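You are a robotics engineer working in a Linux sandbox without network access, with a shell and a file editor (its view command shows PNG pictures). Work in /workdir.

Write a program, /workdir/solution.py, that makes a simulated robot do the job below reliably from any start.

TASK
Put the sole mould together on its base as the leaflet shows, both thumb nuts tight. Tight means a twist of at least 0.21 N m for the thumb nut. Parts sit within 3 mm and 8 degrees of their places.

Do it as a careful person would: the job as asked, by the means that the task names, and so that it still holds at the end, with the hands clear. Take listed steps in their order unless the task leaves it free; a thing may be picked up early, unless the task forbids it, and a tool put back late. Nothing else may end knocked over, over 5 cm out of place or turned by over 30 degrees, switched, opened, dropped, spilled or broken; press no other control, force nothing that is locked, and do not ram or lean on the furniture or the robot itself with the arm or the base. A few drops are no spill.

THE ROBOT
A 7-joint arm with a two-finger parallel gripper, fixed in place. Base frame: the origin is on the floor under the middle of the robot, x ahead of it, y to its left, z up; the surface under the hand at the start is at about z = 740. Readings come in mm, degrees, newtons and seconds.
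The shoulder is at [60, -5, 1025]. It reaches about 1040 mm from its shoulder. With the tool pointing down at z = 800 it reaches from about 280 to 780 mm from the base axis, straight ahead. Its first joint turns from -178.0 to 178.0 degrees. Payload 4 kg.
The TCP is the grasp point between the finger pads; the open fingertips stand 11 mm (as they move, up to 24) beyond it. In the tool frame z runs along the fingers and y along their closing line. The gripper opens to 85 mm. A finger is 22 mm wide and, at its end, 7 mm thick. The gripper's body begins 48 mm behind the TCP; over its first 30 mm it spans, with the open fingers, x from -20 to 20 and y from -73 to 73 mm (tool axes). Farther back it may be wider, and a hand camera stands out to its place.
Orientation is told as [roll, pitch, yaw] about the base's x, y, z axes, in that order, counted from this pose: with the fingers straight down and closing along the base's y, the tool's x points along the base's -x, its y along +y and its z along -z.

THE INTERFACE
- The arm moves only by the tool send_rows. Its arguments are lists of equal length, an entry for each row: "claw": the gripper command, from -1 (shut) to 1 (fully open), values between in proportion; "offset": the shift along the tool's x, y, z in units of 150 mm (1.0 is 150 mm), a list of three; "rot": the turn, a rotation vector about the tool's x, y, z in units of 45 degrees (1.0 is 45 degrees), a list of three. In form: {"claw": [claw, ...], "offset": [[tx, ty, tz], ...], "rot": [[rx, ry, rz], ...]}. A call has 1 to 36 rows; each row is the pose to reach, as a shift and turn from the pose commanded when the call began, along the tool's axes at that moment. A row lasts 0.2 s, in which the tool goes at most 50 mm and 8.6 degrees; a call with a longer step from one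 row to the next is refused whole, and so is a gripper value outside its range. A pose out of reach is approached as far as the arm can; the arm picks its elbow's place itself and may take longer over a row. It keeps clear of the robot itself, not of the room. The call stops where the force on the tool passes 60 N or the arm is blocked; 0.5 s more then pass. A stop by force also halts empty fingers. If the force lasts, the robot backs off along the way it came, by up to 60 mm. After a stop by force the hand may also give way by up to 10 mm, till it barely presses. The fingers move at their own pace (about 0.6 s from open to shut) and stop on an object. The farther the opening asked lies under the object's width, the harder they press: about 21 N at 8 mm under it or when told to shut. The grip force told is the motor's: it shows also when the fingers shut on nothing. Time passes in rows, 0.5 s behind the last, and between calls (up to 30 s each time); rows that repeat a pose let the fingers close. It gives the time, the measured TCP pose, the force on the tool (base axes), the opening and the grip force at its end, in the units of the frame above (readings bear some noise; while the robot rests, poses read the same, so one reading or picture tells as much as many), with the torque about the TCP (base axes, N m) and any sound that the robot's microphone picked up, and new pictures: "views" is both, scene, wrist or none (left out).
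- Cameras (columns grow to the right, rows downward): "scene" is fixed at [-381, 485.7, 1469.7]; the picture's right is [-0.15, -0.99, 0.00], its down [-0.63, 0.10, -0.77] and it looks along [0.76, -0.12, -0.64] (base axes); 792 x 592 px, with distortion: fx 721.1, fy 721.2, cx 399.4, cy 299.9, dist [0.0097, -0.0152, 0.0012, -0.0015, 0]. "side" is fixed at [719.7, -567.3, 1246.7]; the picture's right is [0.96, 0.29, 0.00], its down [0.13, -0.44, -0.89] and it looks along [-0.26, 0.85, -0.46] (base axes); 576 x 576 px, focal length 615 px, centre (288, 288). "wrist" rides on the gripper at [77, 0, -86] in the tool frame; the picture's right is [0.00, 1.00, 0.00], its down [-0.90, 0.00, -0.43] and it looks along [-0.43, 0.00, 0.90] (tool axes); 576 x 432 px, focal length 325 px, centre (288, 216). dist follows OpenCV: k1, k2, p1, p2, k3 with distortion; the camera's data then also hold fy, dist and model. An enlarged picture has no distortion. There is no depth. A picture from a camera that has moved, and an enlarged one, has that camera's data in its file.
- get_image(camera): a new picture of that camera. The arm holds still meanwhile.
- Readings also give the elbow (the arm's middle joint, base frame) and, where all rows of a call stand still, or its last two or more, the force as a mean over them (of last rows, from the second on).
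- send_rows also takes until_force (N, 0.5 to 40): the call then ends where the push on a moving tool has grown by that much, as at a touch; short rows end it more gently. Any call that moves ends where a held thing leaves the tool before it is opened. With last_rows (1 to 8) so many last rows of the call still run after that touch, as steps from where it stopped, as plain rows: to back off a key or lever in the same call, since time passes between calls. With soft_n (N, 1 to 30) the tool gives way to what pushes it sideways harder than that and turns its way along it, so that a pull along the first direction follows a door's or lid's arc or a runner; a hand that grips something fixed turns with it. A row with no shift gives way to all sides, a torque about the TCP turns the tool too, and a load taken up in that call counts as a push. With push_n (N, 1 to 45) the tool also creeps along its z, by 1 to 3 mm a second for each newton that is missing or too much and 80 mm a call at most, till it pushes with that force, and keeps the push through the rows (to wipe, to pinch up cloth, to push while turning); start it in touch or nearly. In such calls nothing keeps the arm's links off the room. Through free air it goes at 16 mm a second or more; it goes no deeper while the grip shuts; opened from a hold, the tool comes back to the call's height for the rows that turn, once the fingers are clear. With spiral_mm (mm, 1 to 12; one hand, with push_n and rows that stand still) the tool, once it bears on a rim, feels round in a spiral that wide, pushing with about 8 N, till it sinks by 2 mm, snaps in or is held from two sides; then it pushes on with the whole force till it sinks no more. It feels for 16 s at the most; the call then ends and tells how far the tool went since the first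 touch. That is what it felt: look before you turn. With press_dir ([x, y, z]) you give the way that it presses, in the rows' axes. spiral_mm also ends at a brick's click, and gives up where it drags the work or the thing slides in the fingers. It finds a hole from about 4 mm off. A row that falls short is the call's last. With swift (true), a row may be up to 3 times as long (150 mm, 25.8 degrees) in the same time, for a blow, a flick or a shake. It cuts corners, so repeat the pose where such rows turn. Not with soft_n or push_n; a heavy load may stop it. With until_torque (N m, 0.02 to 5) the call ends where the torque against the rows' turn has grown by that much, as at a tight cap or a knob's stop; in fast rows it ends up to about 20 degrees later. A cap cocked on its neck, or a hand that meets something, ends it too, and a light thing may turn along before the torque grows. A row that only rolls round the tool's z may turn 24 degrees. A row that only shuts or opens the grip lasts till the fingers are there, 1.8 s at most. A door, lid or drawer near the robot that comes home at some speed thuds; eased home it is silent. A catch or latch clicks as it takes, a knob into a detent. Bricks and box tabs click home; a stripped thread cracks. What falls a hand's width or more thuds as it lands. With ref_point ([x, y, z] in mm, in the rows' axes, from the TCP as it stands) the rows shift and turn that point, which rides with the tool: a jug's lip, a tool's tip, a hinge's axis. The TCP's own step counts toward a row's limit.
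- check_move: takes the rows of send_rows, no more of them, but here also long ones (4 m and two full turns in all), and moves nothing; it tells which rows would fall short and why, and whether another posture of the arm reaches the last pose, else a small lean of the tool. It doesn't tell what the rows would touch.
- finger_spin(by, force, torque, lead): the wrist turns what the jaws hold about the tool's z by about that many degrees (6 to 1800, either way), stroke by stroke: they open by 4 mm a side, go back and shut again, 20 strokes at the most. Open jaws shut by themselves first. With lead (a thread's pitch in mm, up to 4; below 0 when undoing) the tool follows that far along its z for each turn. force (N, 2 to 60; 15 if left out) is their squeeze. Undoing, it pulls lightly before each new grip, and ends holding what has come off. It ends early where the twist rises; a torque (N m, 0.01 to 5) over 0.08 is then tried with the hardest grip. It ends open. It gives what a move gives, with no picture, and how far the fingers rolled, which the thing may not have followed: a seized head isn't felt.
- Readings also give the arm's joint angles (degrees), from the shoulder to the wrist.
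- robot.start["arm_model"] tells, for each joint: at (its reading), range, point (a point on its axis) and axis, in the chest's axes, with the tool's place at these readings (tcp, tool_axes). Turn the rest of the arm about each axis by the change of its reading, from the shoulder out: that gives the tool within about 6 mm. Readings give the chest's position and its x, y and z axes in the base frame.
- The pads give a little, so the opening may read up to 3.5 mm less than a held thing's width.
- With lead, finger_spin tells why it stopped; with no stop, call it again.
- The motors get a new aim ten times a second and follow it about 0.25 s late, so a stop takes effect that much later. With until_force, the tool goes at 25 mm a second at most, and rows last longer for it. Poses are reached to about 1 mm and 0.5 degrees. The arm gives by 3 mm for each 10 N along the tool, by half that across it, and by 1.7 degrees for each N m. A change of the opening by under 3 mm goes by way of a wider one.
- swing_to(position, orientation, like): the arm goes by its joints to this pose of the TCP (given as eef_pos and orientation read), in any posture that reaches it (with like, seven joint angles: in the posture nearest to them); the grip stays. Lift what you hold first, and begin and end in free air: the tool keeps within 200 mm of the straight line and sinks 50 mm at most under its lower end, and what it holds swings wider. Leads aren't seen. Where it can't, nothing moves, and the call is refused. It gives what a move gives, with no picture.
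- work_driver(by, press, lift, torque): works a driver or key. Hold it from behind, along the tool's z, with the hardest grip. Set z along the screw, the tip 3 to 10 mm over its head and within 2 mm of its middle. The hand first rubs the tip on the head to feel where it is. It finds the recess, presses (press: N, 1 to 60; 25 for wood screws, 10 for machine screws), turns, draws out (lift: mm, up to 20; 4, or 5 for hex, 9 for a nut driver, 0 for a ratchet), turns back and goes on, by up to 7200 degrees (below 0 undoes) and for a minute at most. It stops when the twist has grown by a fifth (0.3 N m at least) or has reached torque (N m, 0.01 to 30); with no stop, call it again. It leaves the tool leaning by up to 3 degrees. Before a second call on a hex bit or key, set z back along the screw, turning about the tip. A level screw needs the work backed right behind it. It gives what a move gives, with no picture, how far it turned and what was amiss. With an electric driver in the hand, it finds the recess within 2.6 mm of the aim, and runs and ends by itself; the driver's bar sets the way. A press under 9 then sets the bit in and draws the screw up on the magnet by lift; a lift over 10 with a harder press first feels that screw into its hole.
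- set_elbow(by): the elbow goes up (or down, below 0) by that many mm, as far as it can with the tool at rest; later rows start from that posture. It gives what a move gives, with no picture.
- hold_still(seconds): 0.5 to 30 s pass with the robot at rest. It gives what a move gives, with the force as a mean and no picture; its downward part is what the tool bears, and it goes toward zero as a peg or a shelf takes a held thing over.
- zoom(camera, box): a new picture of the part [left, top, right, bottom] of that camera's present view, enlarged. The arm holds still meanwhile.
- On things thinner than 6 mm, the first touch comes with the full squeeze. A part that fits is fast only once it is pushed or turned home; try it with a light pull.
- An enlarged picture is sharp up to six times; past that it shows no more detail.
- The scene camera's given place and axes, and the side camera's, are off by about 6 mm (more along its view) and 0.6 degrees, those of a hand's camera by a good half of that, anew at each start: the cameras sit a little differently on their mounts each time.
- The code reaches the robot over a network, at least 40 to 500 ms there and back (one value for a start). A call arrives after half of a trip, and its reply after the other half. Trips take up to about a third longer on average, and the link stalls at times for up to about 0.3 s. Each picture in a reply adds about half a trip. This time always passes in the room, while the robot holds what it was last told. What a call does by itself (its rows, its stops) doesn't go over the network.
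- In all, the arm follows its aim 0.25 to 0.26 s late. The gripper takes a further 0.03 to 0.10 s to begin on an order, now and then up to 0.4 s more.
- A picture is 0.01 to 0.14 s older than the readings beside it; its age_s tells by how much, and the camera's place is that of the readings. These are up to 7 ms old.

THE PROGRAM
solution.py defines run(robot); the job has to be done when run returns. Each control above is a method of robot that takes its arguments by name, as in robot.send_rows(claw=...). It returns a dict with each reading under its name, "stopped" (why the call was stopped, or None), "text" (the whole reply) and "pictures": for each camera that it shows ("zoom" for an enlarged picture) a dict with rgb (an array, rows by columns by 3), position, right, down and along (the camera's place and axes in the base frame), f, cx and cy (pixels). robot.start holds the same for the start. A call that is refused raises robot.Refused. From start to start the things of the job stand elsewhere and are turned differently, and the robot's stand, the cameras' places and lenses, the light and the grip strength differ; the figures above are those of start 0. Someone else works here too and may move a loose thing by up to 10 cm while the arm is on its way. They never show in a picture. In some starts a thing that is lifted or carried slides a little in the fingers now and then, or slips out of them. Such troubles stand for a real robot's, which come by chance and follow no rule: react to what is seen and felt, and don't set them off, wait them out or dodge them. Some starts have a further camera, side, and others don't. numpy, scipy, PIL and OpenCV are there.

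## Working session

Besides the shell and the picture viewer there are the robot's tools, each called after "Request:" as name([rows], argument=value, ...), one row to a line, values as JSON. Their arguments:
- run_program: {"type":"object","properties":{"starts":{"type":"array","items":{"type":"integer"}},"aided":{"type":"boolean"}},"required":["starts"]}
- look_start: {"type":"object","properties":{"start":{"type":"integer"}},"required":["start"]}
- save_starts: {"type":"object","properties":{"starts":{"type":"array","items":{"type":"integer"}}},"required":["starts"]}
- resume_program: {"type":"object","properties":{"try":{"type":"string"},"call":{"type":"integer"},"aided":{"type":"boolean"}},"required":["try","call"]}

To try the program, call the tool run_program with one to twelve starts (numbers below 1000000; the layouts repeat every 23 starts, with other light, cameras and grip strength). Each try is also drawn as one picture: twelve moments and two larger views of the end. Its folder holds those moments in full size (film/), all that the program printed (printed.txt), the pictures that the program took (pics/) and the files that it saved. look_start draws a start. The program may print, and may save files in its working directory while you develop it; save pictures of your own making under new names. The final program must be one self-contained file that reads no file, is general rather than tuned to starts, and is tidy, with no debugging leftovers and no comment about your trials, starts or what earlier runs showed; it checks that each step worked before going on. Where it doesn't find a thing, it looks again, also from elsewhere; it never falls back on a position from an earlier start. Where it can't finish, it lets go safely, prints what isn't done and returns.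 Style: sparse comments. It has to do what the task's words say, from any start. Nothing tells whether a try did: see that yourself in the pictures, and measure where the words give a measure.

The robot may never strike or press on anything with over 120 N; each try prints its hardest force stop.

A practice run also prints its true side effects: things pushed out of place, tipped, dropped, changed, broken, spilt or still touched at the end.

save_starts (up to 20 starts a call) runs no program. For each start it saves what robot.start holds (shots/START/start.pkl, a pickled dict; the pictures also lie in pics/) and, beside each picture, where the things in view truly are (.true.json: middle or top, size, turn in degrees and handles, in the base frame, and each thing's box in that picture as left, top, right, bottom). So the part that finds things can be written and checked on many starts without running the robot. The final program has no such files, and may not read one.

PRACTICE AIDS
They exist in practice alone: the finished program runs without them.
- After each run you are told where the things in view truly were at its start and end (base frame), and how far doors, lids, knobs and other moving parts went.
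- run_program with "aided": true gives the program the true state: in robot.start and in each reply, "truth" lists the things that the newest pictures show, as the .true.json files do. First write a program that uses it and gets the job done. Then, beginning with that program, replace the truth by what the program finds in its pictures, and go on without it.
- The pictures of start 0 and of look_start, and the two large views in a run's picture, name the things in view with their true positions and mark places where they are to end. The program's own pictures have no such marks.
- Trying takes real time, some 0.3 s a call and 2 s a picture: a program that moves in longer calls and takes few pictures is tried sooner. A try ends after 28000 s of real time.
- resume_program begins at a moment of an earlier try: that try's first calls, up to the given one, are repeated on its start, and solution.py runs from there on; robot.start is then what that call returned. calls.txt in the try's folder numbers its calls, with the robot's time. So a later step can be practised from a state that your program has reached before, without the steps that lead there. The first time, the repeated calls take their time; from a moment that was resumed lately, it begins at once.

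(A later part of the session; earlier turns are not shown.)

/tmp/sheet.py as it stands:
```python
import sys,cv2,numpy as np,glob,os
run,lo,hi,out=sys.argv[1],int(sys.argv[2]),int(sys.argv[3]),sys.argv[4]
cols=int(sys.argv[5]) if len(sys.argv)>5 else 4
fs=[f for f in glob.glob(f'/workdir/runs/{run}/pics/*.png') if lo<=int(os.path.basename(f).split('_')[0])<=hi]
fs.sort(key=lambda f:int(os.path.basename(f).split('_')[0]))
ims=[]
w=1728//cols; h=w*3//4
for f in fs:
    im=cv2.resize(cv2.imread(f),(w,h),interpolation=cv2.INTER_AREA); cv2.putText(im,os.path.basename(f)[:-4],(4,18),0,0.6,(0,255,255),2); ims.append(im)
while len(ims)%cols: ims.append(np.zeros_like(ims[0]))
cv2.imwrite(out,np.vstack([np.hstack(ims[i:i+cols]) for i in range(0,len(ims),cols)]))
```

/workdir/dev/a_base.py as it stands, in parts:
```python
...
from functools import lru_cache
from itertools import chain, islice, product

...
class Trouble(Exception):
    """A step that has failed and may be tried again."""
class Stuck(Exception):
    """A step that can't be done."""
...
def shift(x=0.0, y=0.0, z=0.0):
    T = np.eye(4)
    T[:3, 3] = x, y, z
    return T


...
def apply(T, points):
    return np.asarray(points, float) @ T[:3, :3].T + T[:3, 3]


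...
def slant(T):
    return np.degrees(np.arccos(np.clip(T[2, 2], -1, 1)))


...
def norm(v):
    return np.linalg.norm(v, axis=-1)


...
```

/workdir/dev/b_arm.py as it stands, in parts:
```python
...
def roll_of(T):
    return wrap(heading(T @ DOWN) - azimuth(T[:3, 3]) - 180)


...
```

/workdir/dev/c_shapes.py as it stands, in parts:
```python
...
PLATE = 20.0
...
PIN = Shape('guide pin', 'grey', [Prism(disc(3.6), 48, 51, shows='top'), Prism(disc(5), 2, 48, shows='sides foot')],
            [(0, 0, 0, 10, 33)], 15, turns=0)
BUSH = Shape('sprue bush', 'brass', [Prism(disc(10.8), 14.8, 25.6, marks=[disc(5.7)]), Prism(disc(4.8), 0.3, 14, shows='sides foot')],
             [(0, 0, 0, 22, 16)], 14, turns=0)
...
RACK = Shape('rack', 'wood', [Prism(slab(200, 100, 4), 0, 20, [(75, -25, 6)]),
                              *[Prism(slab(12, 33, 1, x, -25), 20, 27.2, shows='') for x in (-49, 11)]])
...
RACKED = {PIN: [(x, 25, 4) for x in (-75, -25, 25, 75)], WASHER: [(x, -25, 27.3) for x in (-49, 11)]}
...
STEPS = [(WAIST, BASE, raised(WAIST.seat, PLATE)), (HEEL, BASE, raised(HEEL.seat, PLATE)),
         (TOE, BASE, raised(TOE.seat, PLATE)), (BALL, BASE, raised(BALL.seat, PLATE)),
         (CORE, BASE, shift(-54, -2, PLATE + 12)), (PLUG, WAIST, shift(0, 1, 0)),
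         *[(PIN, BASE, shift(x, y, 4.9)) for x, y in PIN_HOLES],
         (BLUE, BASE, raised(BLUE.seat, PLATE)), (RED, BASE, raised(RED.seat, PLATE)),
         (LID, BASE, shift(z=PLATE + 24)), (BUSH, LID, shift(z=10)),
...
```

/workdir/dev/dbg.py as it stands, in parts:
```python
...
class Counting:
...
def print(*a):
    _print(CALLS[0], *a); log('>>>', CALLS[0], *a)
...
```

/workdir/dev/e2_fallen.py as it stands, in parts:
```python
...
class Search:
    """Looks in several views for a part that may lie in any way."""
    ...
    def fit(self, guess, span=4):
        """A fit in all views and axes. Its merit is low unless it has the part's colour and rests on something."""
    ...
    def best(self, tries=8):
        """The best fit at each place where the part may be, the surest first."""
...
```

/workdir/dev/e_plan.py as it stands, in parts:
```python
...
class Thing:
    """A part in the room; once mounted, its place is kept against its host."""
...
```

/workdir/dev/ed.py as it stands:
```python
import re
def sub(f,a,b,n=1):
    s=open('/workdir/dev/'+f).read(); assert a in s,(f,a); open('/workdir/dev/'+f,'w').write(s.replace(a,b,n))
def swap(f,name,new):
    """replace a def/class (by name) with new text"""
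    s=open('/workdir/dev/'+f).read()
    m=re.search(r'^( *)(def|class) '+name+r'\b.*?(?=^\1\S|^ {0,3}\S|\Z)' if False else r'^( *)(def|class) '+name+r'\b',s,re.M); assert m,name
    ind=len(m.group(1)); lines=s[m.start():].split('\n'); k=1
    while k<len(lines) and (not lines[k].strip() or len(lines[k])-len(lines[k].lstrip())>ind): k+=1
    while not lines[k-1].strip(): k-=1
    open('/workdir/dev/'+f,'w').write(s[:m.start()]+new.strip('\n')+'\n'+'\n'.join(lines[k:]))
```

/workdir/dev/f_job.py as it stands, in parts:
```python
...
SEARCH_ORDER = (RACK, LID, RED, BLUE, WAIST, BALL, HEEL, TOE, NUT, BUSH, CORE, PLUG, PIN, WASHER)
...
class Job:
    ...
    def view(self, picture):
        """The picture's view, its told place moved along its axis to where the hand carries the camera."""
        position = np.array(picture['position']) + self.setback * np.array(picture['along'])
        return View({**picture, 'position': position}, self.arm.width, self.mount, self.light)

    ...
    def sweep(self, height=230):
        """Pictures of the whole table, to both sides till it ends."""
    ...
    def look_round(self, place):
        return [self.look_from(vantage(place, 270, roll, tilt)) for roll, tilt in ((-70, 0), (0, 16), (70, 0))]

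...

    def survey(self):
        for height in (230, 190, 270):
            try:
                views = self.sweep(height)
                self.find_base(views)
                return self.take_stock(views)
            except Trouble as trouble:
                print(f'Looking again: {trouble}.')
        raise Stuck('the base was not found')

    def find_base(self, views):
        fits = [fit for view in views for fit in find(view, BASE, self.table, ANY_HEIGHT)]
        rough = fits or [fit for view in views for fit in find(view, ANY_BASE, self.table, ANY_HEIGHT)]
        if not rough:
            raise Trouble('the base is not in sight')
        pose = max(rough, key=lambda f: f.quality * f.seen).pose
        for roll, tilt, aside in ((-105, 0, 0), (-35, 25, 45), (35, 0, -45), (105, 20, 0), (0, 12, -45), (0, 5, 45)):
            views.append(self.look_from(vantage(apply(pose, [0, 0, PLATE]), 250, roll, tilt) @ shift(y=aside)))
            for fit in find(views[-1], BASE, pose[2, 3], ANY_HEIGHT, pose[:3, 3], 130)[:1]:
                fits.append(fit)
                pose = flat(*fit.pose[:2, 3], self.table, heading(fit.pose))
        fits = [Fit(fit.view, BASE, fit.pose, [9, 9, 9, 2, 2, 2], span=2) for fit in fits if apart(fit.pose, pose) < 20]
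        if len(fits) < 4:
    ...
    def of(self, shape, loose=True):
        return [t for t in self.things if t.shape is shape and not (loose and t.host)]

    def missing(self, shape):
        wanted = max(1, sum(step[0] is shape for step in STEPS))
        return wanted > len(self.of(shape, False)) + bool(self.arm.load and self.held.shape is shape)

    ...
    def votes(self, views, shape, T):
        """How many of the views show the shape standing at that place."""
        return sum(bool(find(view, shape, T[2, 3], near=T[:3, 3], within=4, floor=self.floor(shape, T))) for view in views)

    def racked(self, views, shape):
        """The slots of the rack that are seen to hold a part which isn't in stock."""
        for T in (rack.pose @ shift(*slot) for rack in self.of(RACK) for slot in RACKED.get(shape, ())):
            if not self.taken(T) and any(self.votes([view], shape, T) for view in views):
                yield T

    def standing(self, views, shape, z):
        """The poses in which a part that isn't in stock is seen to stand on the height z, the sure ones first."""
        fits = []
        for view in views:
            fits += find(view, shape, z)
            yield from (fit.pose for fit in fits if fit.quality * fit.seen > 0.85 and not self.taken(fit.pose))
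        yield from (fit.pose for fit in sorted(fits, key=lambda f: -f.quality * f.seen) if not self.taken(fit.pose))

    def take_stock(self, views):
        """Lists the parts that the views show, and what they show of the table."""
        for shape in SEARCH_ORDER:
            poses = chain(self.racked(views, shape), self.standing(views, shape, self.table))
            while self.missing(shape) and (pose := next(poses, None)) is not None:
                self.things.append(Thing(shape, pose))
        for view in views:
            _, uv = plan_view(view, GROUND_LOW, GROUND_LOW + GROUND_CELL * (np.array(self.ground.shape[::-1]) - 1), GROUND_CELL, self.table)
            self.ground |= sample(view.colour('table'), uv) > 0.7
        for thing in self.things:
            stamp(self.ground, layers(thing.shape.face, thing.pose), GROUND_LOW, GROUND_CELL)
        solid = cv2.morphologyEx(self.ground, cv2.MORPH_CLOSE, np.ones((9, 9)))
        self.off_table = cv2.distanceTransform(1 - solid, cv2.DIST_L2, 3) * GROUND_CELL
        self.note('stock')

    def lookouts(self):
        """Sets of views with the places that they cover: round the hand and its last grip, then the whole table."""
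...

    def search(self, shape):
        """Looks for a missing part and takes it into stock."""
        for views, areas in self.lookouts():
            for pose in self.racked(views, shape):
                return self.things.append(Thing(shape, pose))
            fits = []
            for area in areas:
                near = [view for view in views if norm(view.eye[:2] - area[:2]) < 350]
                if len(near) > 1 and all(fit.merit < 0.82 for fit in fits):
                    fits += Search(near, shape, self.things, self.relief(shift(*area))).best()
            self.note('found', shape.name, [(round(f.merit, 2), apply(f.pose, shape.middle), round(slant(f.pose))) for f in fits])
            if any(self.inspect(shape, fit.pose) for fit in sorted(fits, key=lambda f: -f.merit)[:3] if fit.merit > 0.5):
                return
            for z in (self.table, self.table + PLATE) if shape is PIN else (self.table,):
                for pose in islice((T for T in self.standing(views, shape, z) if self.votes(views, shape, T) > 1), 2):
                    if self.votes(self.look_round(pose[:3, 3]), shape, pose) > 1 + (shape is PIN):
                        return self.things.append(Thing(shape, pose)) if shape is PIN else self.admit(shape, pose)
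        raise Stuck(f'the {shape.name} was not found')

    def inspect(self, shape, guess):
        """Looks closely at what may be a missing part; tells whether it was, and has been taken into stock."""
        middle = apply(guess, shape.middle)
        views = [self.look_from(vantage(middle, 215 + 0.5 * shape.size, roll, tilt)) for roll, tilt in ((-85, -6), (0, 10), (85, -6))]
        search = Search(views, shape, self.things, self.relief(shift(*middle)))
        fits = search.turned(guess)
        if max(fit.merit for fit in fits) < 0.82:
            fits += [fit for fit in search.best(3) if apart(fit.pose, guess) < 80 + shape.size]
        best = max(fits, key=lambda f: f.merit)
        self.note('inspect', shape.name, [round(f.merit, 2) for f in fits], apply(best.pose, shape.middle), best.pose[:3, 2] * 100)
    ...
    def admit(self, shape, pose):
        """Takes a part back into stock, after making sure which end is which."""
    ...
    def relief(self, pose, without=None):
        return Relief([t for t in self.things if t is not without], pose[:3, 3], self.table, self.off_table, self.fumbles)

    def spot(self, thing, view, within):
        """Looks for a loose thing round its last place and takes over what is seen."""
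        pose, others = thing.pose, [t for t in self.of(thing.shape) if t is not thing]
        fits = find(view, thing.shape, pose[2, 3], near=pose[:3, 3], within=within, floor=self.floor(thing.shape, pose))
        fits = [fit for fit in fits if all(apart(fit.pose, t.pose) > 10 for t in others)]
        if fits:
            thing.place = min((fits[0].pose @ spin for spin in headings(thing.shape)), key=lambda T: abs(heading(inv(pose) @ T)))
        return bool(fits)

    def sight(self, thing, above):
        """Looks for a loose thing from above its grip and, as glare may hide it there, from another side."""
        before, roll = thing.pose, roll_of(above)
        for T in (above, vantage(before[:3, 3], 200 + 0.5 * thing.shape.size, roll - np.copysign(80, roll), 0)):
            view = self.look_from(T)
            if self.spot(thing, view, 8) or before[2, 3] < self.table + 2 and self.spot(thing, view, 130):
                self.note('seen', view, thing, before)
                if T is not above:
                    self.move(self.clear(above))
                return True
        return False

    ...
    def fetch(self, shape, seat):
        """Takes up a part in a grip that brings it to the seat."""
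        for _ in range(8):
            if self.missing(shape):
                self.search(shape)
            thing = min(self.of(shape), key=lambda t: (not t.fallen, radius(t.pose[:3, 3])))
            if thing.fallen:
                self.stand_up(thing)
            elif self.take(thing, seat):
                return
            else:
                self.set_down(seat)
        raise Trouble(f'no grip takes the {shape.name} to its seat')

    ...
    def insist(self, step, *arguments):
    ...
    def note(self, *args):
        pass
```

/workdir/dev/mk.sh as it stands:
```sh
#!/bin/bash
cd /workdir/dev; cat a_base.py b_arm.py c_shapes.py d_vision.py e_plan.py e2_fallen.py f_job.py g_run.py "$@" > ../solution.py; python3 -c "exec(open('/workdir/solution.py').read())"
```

```bash
cd /workdir/dev; cat > /tmp/x.py <<'E'
from ed import *
f='f_job.py'
swap(f,'survey','''
    def survey(self):
        for height in (230, 190, 270):
            try:
                views = self.sweep(height)
                self.find_base(views)
                self.take_stock(views)
                if self.missing(RACK):
                    raise Trouble('the rack is not in sight')
                return self.insist(self.complete_stock)
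            except Trouble as trouble:
                print(f'Looking again: {trouble}.')
        raise Stuck('the base or the rack was not found')

    def complete_stock(self):
        """Looks for the parts that were hidden or aren't upright, as they may be in the fingers' way."""
        if any(self.missing(shape) for shape in RACKED):
            self.take_stock(self.look_round(self.of(RACK)[0].pose[:3, 3]))
        for shape, _, _ in STEPS:
            if self.missing(shape):
                self.search(shape)
''')
sub(f,"poses = chain(self.racked(views, shape), self.standing(views, shape, self.table))",
      "poses = self.racked(views, shape) if shape in RACKED else self.standing(views, shape, self.table)")
swap(f,'search','''
    def search(self, shape):
        """Looks for a missing part; tells whether it has been found and taken into stock."""
        return any(self.discover(shape, views, areas) for views, areas in self.lookouts())

    def discover(self, shape, views, areas):
        """Looks through one set of views: in the rack, then for the part lying in any way, then for it standing."""
        for pose in self.racked(views, shape):
            self.things.append(Thing(shape, pose))
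            return True
        fits = []
        for area in areas:
            near = [view for view in views if norm(view.eye[:2] - area[:2]) < 350]
            if len(near) > 1 and all(fit.merit < 0.82 for fit in fits):
                fits += Search(near, shape, self.things, self.relief(shift(*area))).best()
        self.note('found', shape.name, [(round(f.merit, 2), apply(f.pose, shape.middle), round(slant(f.pose))) for f in fits])
        if any(self.inspect(shape, fit.pose) for fit in sorted(fits, key=lambda f: -f.merit)[:3] if fit.merit > 0.5):
            return True
        for z in (self.table, self.table + PLATE) if shape is PIN else (self.table,):
            for pose in islice((T for T in self.standing(views, shape, z) if self.votes(views, shape, T) > 1), 2):
                if self.votes(self.look_round(pose[:3, 3]), shape, pose) > 1 + (shape is PIN):
                    if shape is PIN:
                        self.things.append(Thing(shape, pose))
                    else:
                        self.admit(shape, pose)
                    return True
        return False
''')
sub(f,'''            if self.missing(shape):
                self.search(shape)
            thing = min(''','''            if self.missing(shape) and not self.search(shape):
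                raise Stuck(f'the {shape.name} was not found')
            thing = min(''')
sub(f,"[t for t in self.of(thing.shape) if t is not thing]","[t for t in self.of(thing.shape, False) if t is not thing]")
sub(f,'''        before, roll = thing.pose, roll_of(above)
''','''        before, roll = thing.pose, roll_of(above)
        # Studs and letters pass for a pin in a single view, so a pin is only known at its own place.
        roams = thing.shape is not PIN and before[2, 3] < self.table + 2
''')
sub(f,"or before[2, 3] < self.table + 2 and self.spot(thing, view, 130)","or roams and self.spot(thing, view, 130)")
sub('a_base.py',"chain, islice","islice")
E
PYTHONPATH=. python3 /tmp/x.py
cat > e16.py <<'E'
def run(robot):
    job = Job(Counting(robot))
    job.survey()
    print([s.name for s in SEARCH_ORDER if job.missing(s)], round(time.time() - T0))
    print([(t.shape.name, np.round(t.pose[:3, 3]).astype(int).tolist(), round(slant(t.pose))) for t in job.things if t.shape in (PIN, BUSH)])
    if any(t.fallen for t in job.things):
        shape, host, offset = STEPS[0]
        job.insist(job.put_in, shape, job.base, offset)
E
./mk.sh dbg.py e16.py
```

```text
(no output)
```

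Request:
run_program(starts=[139,20])

```text
start 139: the program ran to its end; ended at 46 s after 29 calls; force stops 0; side effects: none; picture: runs/044_start139/film.png
truly, at the start (base frame, mm): mould base middle [483.0, 538.0, 776.0], turned -23.0 degrees; heel insert middle [332.0, 474.0, 746.0], turned 4.0 degrees; waist insert middle [527.0, 142.0, 746.0], turned -80.0 degrees; ball insert middle [403.0, 379.0, 746.0], turned -109.0 degrees; toe insert middle [297.0, 384.0, 746.0], turned 132.0 degrees; heel core middle [190.0, 494.0, 744.0], turned -69.0 degrees; size plug middle [236.0, 443.0, 750.0], turned 62.0 degrees; guide pin middle [559.0, 312.0, 769.0], turned -47.0 degrees; guide pin middle [593.0, 275.0, 769.0], turned -47.0 degrees; guide pin middle [627.0, 238.0, 769.0], turned -47.0 degrees; guide pin middle [661.0, 202.0, 769.0], turned -47.0 degrees; side frame middle [205.0, 652.0, 752.0], turned -48.0 degrees; side frame middle [297.0, 775.0, 752.0], turned 168.0 degrees; mould lid middle [773.0, 328.0, 752.0], turned -136.0 degrees; sprue bush middle [419.0, 240.0, 753.0], turned 129.0 degrees; washer middle [539.0, 259.0, 769.0], turned -47.0 degrees
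truly, at the end (base frame, mm): mould base middle [483.0, 538.0, 776.0], turned -23.0 degrees; heel insert middle [332.0, 474.0, 746.0], turned 4.0 degrees; waist insert middle [527.0, 142.0, 746.0], turned -80.0 degrees; ball insert middle [403.0, 379.0, 746.0], turned -109.0 degrees; toe insert middle [297.0, 384.0, 746.0], turned 132.0 degrees; heel core middle [190.0, 494.0, 744.0], turned -69.0 degrees; size plug middle [236.0, 443.0, 750.0], turned 62.0 degrees; guide pin middle [559.0, 312.0, 769.0], turned -47.0 degrees; guide pin middle [593.0, 275.0, 769.0], turned -47.0 degrees; guide pin middle [627.0, 238.0, 769.0], turned -47.0 degrees; guide pin middle [661.0, 202.0, 769.0], turned -47.0 degrees; side frame middle [205.0, 652.0, 752.0], turned -48.0 degrees; side frame middle [297.0, 775.0, 752.0], turned 168.0 degrees; mould lid middle [773.0, 328.0, 752.0], turned -136.0 degrees; sprue bush middle [419.0, 240.0, 753.0], turned 129.0 degrees; washer middle [539.0, 259.0, 769.0], turned -47.0 degrees
29 [] 44
29 [('sprue bush', [419, 240, 741], 0), ('guide pin', [559, 312, 745], 0), ('guide pin', [592, 275, 745], 0), ('guide pin', [626, 239, 745], 0), ('guide pin', [660, 202, 745], 0)]

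start 20: the program ran to its end; ended at 164 s after 93 calls; force stops 0; side effects: none; picture: runs/044_start20/film.png
truly, at the start (base frame, mm): mould base middle [538.0, 445.0, 776.0], turned -44.0 degrees; heel insert middle [385.0, 374.0, 746.0], turned 8.0 degrees; waist insert middle [771.0, 224.0, 746.0], turned -18.0 degrees; ball insert middle [359.0, 456.0, 746.0], turned -2.0 degrees; toe insert middle [647.0, 577.0, 746.0], turned 5.0 degrees; heel core middle [479.0, 280.0, 744.0], turned 24.0 degrees; size plug middle [391.0, 532.0, 750.0], turned 55.0 degrees; guide pin middle [635.0, 199.0, 769.0], turned -35.0 degrees; guide pin middle [676.0, 170.0, 769.0], turned -35.0 degrees; guide pin middle [717.0, 141.0, 769.0], turned -35.0 degrees; guide pin middle [758.0, 112.0, 769.0], turned -35.0 degrees; side frame middle [275.0, 771.0, 752.0], turned -114.0 degrees; side frame middle [367.0, 642.0, 752.0], turned 17.0 degrees; mould lid middle [841.0, 336.0, 752.0], turned -37.0 degrees; sprue bush middle [761.0, 188.0, 753.0], turned -122.0 degrees; washer middle [627.0, 144.0, 769.0], turned -35.0 degrees
truly, at the end (base frame, mm): mould base middle [538.0, 445.0, 776.0], turned -44.0 degrees; heel insert middle [385.0, 374.0, 746.0], turned 8.0 degrees; waist insert middle [525.0, 454.0, 766.0], turned -44.0 degrees; ball insert middle [359.0, 456.0, 746.0], turned -2.0 degrees; toe insert middle [647.0, 577.0, 746.0], turned 5.0 degrees; heel core middle [479.0, 280.0, 744.0], turned 24.0 degrees; size plug middle [391.0, 532.0, 750.0], turned 55.0 degrees; guide pin middle [635.0, 199.0, 769.0], turned -35.0 degrees; guide pin middle [676.0, 170.0, 769.0], turned -35.0 degrees; guide pin middle [717.0, 141.0, 769.0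], turned -35.0 degrees; guide pin middle [758.0, 112.0, 769.0], turned -35.0 degrees; side frame middle [275.0, 771.0, 752.0], turned -114.0 degrees; side frame middle [367.0, 642.0, 752.0], turned 17.0 degrees; mould lid middle [841.0, 336.0, 752.0], turned -37.0 degrees; sprue bush middle [816.0, 127.0, 753.0], turned -122.0 degrees; washer middle [627.0, 144.0, 769.0], turned -35.0 degrees
62 [] 102
62 [('guide pin', [635, 200, 744], 0), ('guide pin', [676, 171, 744], 0), ('guide pin', [717, 142, 744], 0), ('guide pin', [758, 113, 744], 0), ('sprue bush', [761, 189, 766], 178)]
```

```bash
cd /workdir; cat runs/044_start139/log.txt; cat runs/044_start139/joints.txt | head -12; cat runs/044_start20/log.txt; python3 /tmp/sheet.py 044_start20 70 190 /workdir/tmp/s.png 4
```

```text
 29 mount   -0.4 6 [1.03, -0.96, -0.42, 0.09, 0.05, -0.25] [482.8 538.6 740.7] -22.52 0.32
 29 stock   v14 missing []
>>> 29 [] 44
>>> 29 [('sprue bush', [419, 240, 741], 0), ('guide pin', [559, 312, 745], 0), ('guide pin', [592, 275, 745], 0), ('guide pin', [626, 239, 745], 0), ('guide pin', [660, 202, 745], 0)]
1 send_rows [247.6, 353.4, 970.0] [80.4, 2.6, 19.8, 125.8, -3.5, 26.7, 4.1] 85.4 [0.8, 0.2, -0.6]
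2 get_image None None None None
3 send_rows [350.7, 548.2, 970.1] [71.1, 26.8, 13.2, 96.5, -15.0, 25.2, 12.9] 85.4 [0.2, 0.6, 0.4]
4 get_image None None None None
5 send_rows [38.1, 619.9, 969.4] [96.9, 26.6, 7.1, 96.6, -8.5, 24.2, 7.3] 85.4 [-0.2, 0.0, 0.4]
6 get_image None None None None
7 send_rows [48.0, 398.9, 970.8] [88.0, 2.8, -3.5, 125.4, 0.0, 26.5, 0.5] 85.4 [-0.3, 0.1, 0.9]
8 get_image None None None None
9 send_rows [585.8, 328.8, 970.6] [41.7, 26.7, 14.3, 96.7, -16.9, 25.1, 14.7] 85.4 [1.2, -0.2, 0.1]
10 get_image None None None None
11 send_rows [398.6, 212.3, 969.4] [49.4, 2.6, 18.7, 126.0, -3.4, 26.4, 4.0] 85.4 [0.0, -0.8, 0.2]
12 get_image None None None None
 28 mount   -0.2 7 [-4.18, -2.98, 0.36, 0.41, -0.22, -0.16] [538.  446.1 740.3] -43.97 0.29
 28 stock   v14 missing ['sprue bush']
 34 found   v16 sprue bush 0.24 [387.3 540.8 751.7] 83
 40 found   v19 sprue bush
 56 found   v27 sprue bush 0.81 [761.  189.  753.8] 178
 62 inspect v30 sprue bush 0.82 0.35 0.83 [761.2 188.7 753.2] [  2.2  -3.6 -99.9]
>>> 62 [] 102
>>> 62 [('guide pin', [635, 200, 744], 0), ('guide pin', [676, 171, 744], 0), ('guide pin', [717, 142, 744], 0), ('guide pin', [758, 113, 744], 0), ('sprue bush', [761, 189, 766], 178)]
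 62 plan    cost 1.83 w36.3 tilt 16 lean 0 open 52.3 RELAY
 64 seen    v31 waist insert [0.5 0.4 0.1] [770.5 224.6 740.3]
 67 grip    err [ 0.1 -0.2 -0.6] [-0.1  0.1  0.1] F [ 0.3  0.3 -0.3] w 37.2 38.3 t 121.0
 67 setdown 0.4 6 [554.5 262.9 740.3] 560 30
 69 held    v32 waist insert q0.90 u0.92 s0.78 [ 0.2  0.1  0.2 -0.6 -0.3 -0.6] F [ 0.2 -1.  -0.6] [1. 1. 0.] w 37.2
 71 laid    err [ 0.4 -0.1 -0. ] [-0.2 -0.1  0.1] F [-0.1 -0.3  0.2] w 37.2 38.2 t 129.3
 74 plan    cost 0.39 w36 tilt 0 lean 0 open 52 
 78 seen    v33 waist insert [-0.1 -0.1  0.2] [554.3 262.9 740.3]
 81 grip    err [ 0.  -0.7 -0.1] [ 0.2 -0.2 -0.1] F [-0.3  0.4 -0.4] w 36.8 38.0 t 146.2
 83 held    v34 waist insert q0.97 u0.96 s0.82 [ 0.4 -1.   0.5  0.2  0.4 -1. ] F [-0.6  0.  -0.4] [0. 2. 2.] w 36.8
 83 track   v34 base q1.00 u1.00 s0.44 [ 0.  -0.1 -0.  -0.  -0.  -0. ]
 87 down    err [0.  0.  0.6] [-0.1 -0.2 -0.3] F [0.8 0.4 1.2] w 36.8 38.5 t 158.2 [0. 0.]
 93 track   v35 base q1.00 u1.00 s0.71 [ 0.  -0.1 -0.  -0.  -0.   0. ]
 93 placed  v35 waist insert q0.96 u0.96 s1.00 [-0.3  0.3 -0.1  0.2  0.5  0.3]
```

View /workdir/tmp/s.png

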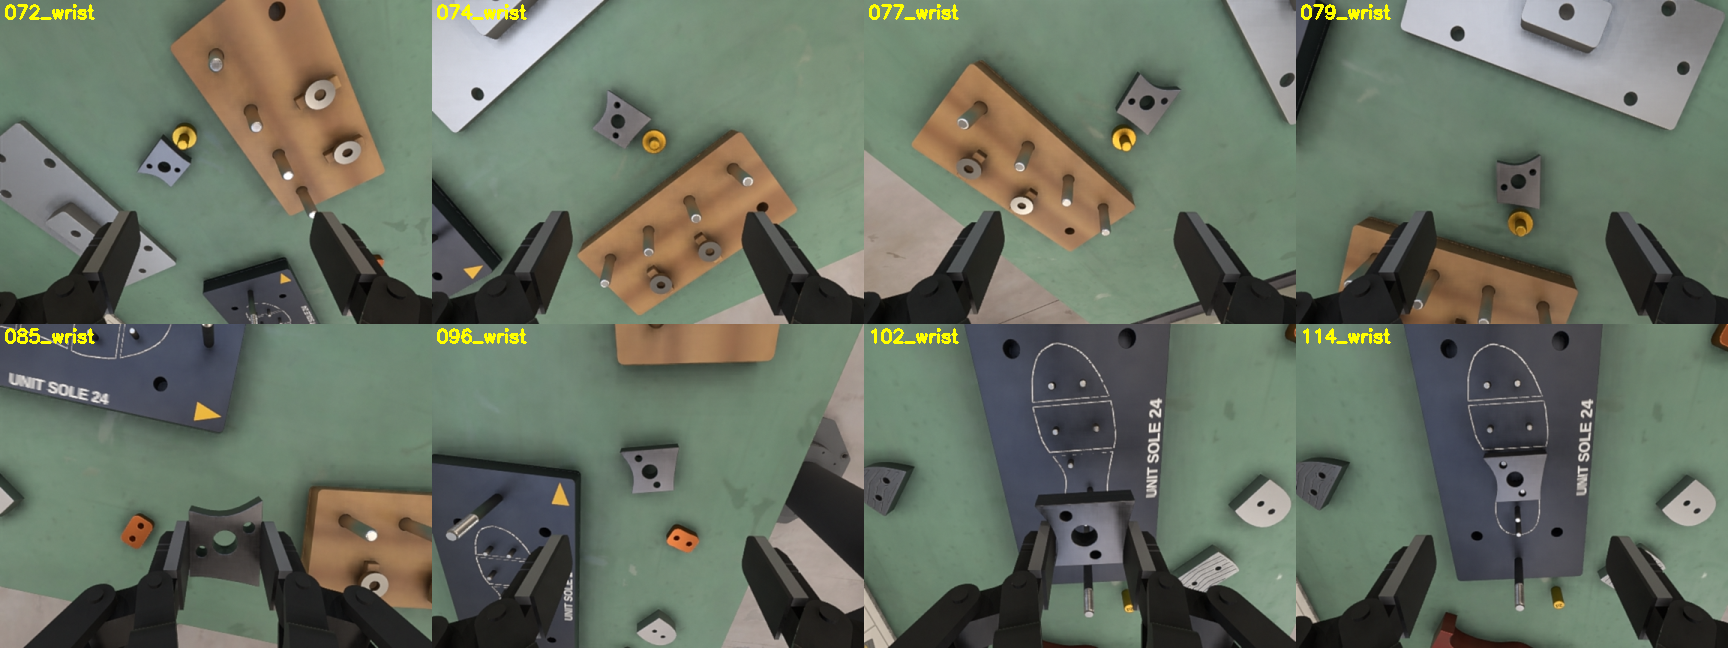

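```bash
cd /workdir; head -8 runs/044_start139/calls.txt; grep -n "blocked" runs/*/log.txt | cut -c1-250; grep -l "stopped on its way" runs/*/printed.txt; for r in 042 044; do for n in $(ls runs/${r}_start139/pics/*wrist.json | head -4); do cat $n; echo; done; done
```

```text
1 4.3 s send_rows
2 4.5 s get_image
3 6.6 s send_rows
4 6.7 s get_image
5 9.2 s send_rows
6 9.4 s get_image
7 11.9 s send_rows
8 12.0 s get_image
runs/041_start117/log.txt:7:    ! 41 send_rows stopped in row 3: the arm was blocked (hand on something outside); the commanded pose is now the measured one [] [360.6, 364.5, 808.2]
runs/027_start0/printed.txt
runs/034_start55/printed.txt
runs/042_start139/printed.txt
{"position": [170.4, 354.9, 1127.1], "right": [-0.0004, 1.0, 0.0023], "down": [0.9025, -0.0006, 0.4307], "along": [0.4307, 0.0023, -0.9025], "f": 324.9, "cx": 288.0, "cy": 216.0, "age_s": 0.036}
{"position": [262.5, 382.9, 1081.2], "right": [0.8853, -0.4651, -0.0006], "down": [-0.4651, -0.8853, 0.0048], "along": [-0.0027, -0.0041, -1.0], "f": 324.9, "cx": 288.0, "cy": 216.0, "age_s": 0.045}
{"position": [358.8, 564.2, 1084.3], "right": [0.8846, -0.4663, 0.0], "down": [-0.4622, -0.8767, -0.133], "along": [0.0621, 0.1176, -0.9911], "f": 324.9, "cx": 288.0, "cy": 216.0, "age_s": 0.018}
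{"position": [265.8, 380.5, 1040.6], "right": [0.8821, -0.4711, 0.0006], "down": [-0.4711, -0.8821, 0.0074], "along": [-0.003, -0.0068, -1.0], "f": 324.9, "cx": 288.0, "cy": 216.0, "age_s": 0.014}
{"position": [170.4, 354.9, 1127.1], "right": [-0.0004, 1.0, 0.0023], "down": [0.9025, -0.0006, 0.4307], "along": [0.4307, 0.0023, -0.9025], "f": 324.9, "cx": 288.0, "cy": 216.0, "age_s": 0.036}
{"position": [262.5, 382.3, 1080.7], "right": [0.8851, -0.4654, -0.0032], "down": [-0.4654, -0.8851, 0.0048], "along": [-0.0051, -0.0028, -1.0], "f": 324.9, "cx": 288.0, "cy": 216.0, "age_s": 0.032}
{"position": [358.3, 564.3, 1084.5], "right": [0.8846, -0.4664, 0.0036], "down": [-0.4621, -0.8773, -0.1291], "along": [0.0634, 0.1125, -0.9916], "f": 324.9, "cx": 288.0, "cy": 216.0, "age_s": 0.041}
{"position": [35.4, 637.8, 1082.5], "right": [0.9993, 0.0381, -0.0005], "down": [0.0377, -0.9908, -0.1296], "along": [-0.0054, 0.1295, -0.9915], "f": 324.9, "cx": 288.0, "cy": 216.0, "age_s": 0.031}
```

View /workdir/runs/044_start139/film.png

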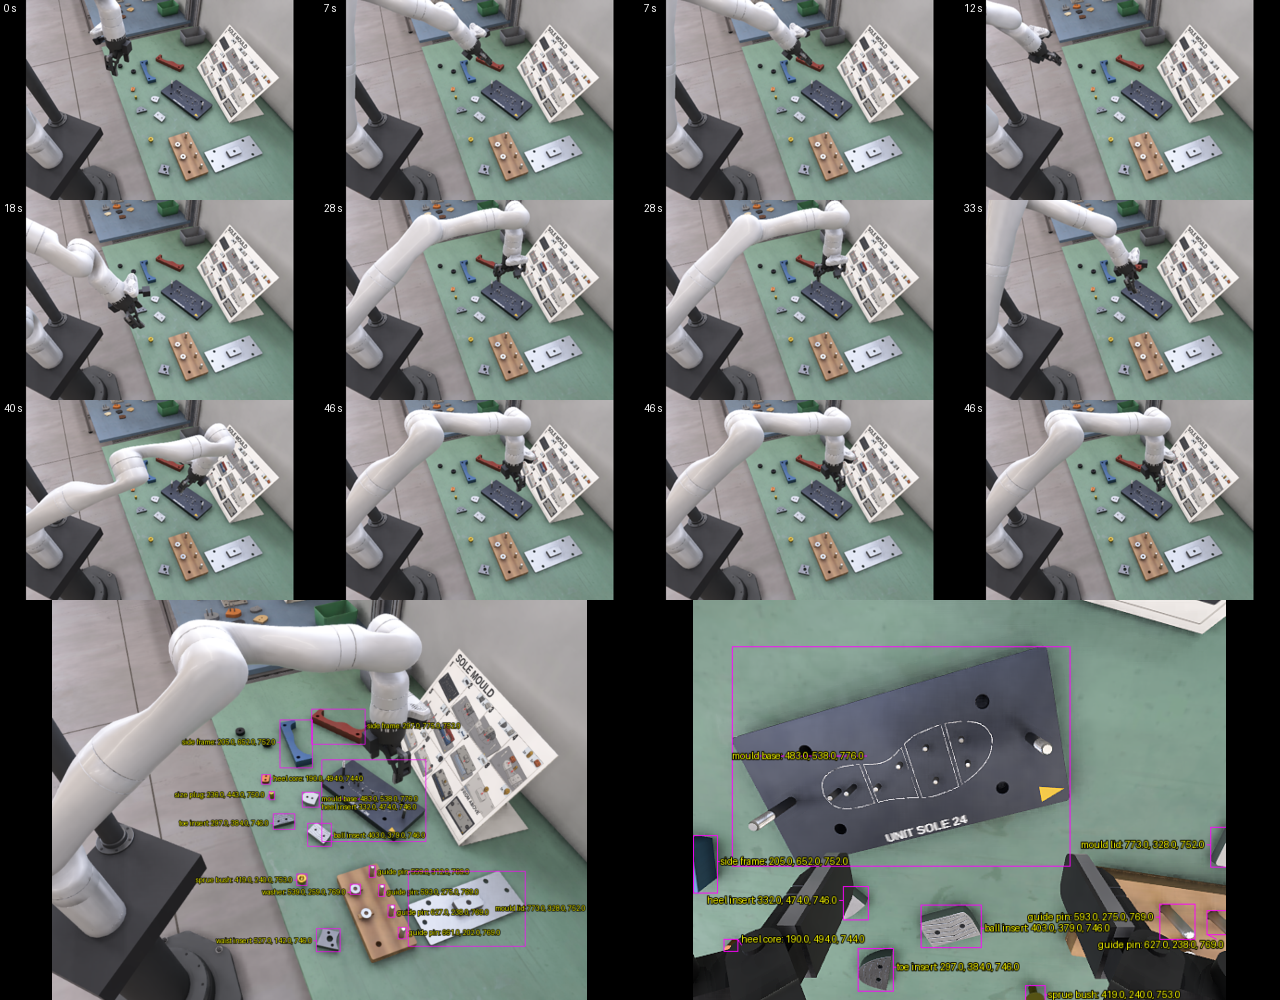

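```bash
cd /workdir; for r in 027_start0 034_start55; do grep -h -B3 -A2 "stopped on its way" runs/$r/log.txt runs/$r/printed.txt 2>/dev/null | cut -c1-330 | head -14; echo; done
```

```text
242 track   v53 base q0.99 u0.99 s0.33 [ 0.6 -0.8  0.   0.  -0.   0.2]
>>> 245 Trying again: the part slipped out of the fingers.
    ! 246 send_rows stopped in row 1: the held thing left the tool; the commanded pose is now the measured one [] [460.8, 272.5, 839.8]
>>> 246 Trying again: the arm was stopped on its way.
250 track   v54 base q0.82 u0.82 s0.49 [ 0.3 -0.1 -0.  -0.  -0.  -0. ]
250 placed  v54 blue side frame q0.05 u0.18 s0.73 [ 0.6 -1.4 -0.1  0.5  0.2 -0.4]
--
90 Trying again: the part slipped out of the fingers.
245 Trying again: the part slipped out of the fingers.
246 Trying again: the arm was stopped on its way.
278 Trying again: the fallen blue side frame is out of reach.
308 Trying again: the fallen blue side frame is out of reach.

215 grip    err [-0. -0. -1.] [-0.1 -0.1 -0. ] F [-0.4  0.9 -0.1] w 36.7 20.9 t 443.5
>>> 217 Trying again: the part slipped out of the fingers.
    ! 218 send_rows stopped in row 1: the held thing left the tool; the commanded pose is now the measured one [] [484.7, 406.1, 849.9]
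>>> 218 Trying again: the arm was stopped on its way.
222 track   v34 base q0.97 u0.97 s0.91 [-0.   0.1 -0.  -0.   0.   0. ]
222 placed  v34 waist insert q0.14 u0.27 s1.00 [-0.3 -0.2 -0.1 -0.4 -0.1  0.1]
--
114 Trying again: row 2 steps farther than a row can; nothing moved.
200 Trying again: the waist insert does not go in.
217 Trying again: the part slipped out of the fingers.
218 Trying again: the arm was stopped on its way.
239 Trying again: the part slipped out of the fingers.
367 Trying again: the part slipped out of the fingers.
```

```bash
cd /workdir; cat runs/042_start21/printed.txt; python3 /tmp/sheet.py 042_start21 135 290 /workdir/tmp/s.png 3; grep -A22 "== 5" runs/038_start106/log.txt | cut -c1-200; grep -h "slid  " runs/03[4-9]*/log.txt | awk '{print $4,$5}' | sort | uniq -c
```

```text
Trying again: the size plug does not go in.
The mould is together; the thumb nuts hold 0.37 and 0.33 N m.
== 5 size plug 430
129 plan    cost 0.39 w11.8 tilt 0 lean 0 open 27.8 
131 seen    v33 size plug [ 0.2 -0.5  0. ] [377.7 499.6 740.8]
134 grip    err [0.6 0.5 0.2] [ 0.  -0.2  0.2] F [-0.6 -0.4  0.3] w 11.7 23.4 t 264.6
136 held    v34 size plug q0.81 u0.80 s0.60 [ 0.9  0.2 -0.4  0.3  0.3  0. ] F [ 0.1 -1.3 -0.6] [ 1. -1. -1.] w 11.7
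136 slid    v34 size plug q1.00 u0.95 s0.60 [ 0.9  1.4 -2.9 -1.5 -0.2  0. ]
136 slid    v34 size plug q1.00 u0.97 s0.60 [ 0.8  2.7 -4.7 -1.2 -0.3 -0. ]
136 track   v34 base q0.99 u0.99 s0.55 [-0.2 -0.4  0.   0.  -0.  -0. ]
136 track   v34 waist insert q0.95 u0.96 s0.84 [ 0.2 -0.3 -0.  -0.  -0.  -0.2]
140 down    err [-0.1 -0.   7.6] [ 0.1 -0.1  0.1] F [-0.4  0.3  0.7] w 11.7 23.6 t 275.9 [0. 0.]
142 down    err [ 1.1 -0.3  7.8] [ 0.1 -0.1  0.1] F [0.2 0.9 1. ] w 11.7 24.6 t 278.4 [0. 0.]
144 down    err [ 1.2 -0.7  7.7] [ 0.1 -0.1  0.1] F [-0.3  0.   1.1] w 11.7 23.2 t 281.1 [0.8 0.1]
146 down    err [ 0.6 -0.3  7.7] [ 0.1 -0.1  0.1] F [0.  0.2 1.1] w 11.7 23.3 t 283.6 [0.4 0.7]
148 down    err [-0.3 -0.   7.8] [ 0.1 -0.1  0.1] F [-1.1  0.1  1. ] w 11.7 24.4 t 286.3 [-0.4  0.7]
150 down    err [-0.7 -0.8  7.8] [ 0.1 -0.1  0.1] F [-0.3  0.   1. ] w 11.7 24.2 t 289.1 [-0.8 -0.1]
152 down    err [-0.3 -2.   7.7] [ 0.1 -0.1  0.1] F [-0.2 -0.9  0. ] w 11.7 22.9 t 291.9 [-0.4 -0.7]
154 down    err [ 1.2 -1.7  7.9] [ 0.1 -0.1  0.1] F [-0.2  0.3  0.2] w 11.7 24.0 t 294.5 [ 0.4 -0.7]
156 held    v35 size plug q1.00 u0.92 s0.60 [ 0.1 -0.2  0.1 -0.5 -0.4  0. ] F [ 0.8 -0.3  0.2] [ 0. -1. -3.] w 11.7
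156 track   v35 base q0.90 u0.93 s0.57 [ 0.2 -0.1  0.   0.  -0.  -0. ]
156 track   v35 waist insert q0.92 u0.94 s0.82 [-0.  -0.1 -0.  -0.  -0.   0.1]
160 down    err [1.  0.1 7.8] [0.1 0.  0.1] F [ 0.2 -0.7  0.4] w 11.7 24.1 t 303.2 [0. 0.]
162 down    err [0.7 0.3 7.6] [0.1 0.  0.1] F [0.  0.1 1.1] w 11.7 24.1 t 305.9 [0. 0.]
164 down    err [0.8 0.2 7.4] [0.1 0.  0.1] F [-0.5 -0.6 -0.5] w 11.7 23.9 t 308.2 [0.8 0.1]
      3 ball insert
     11 blue side
      3 guide pin
      1 lid q0.89
      1 lid q0.90
      7 size plug
      2 waist insert
```

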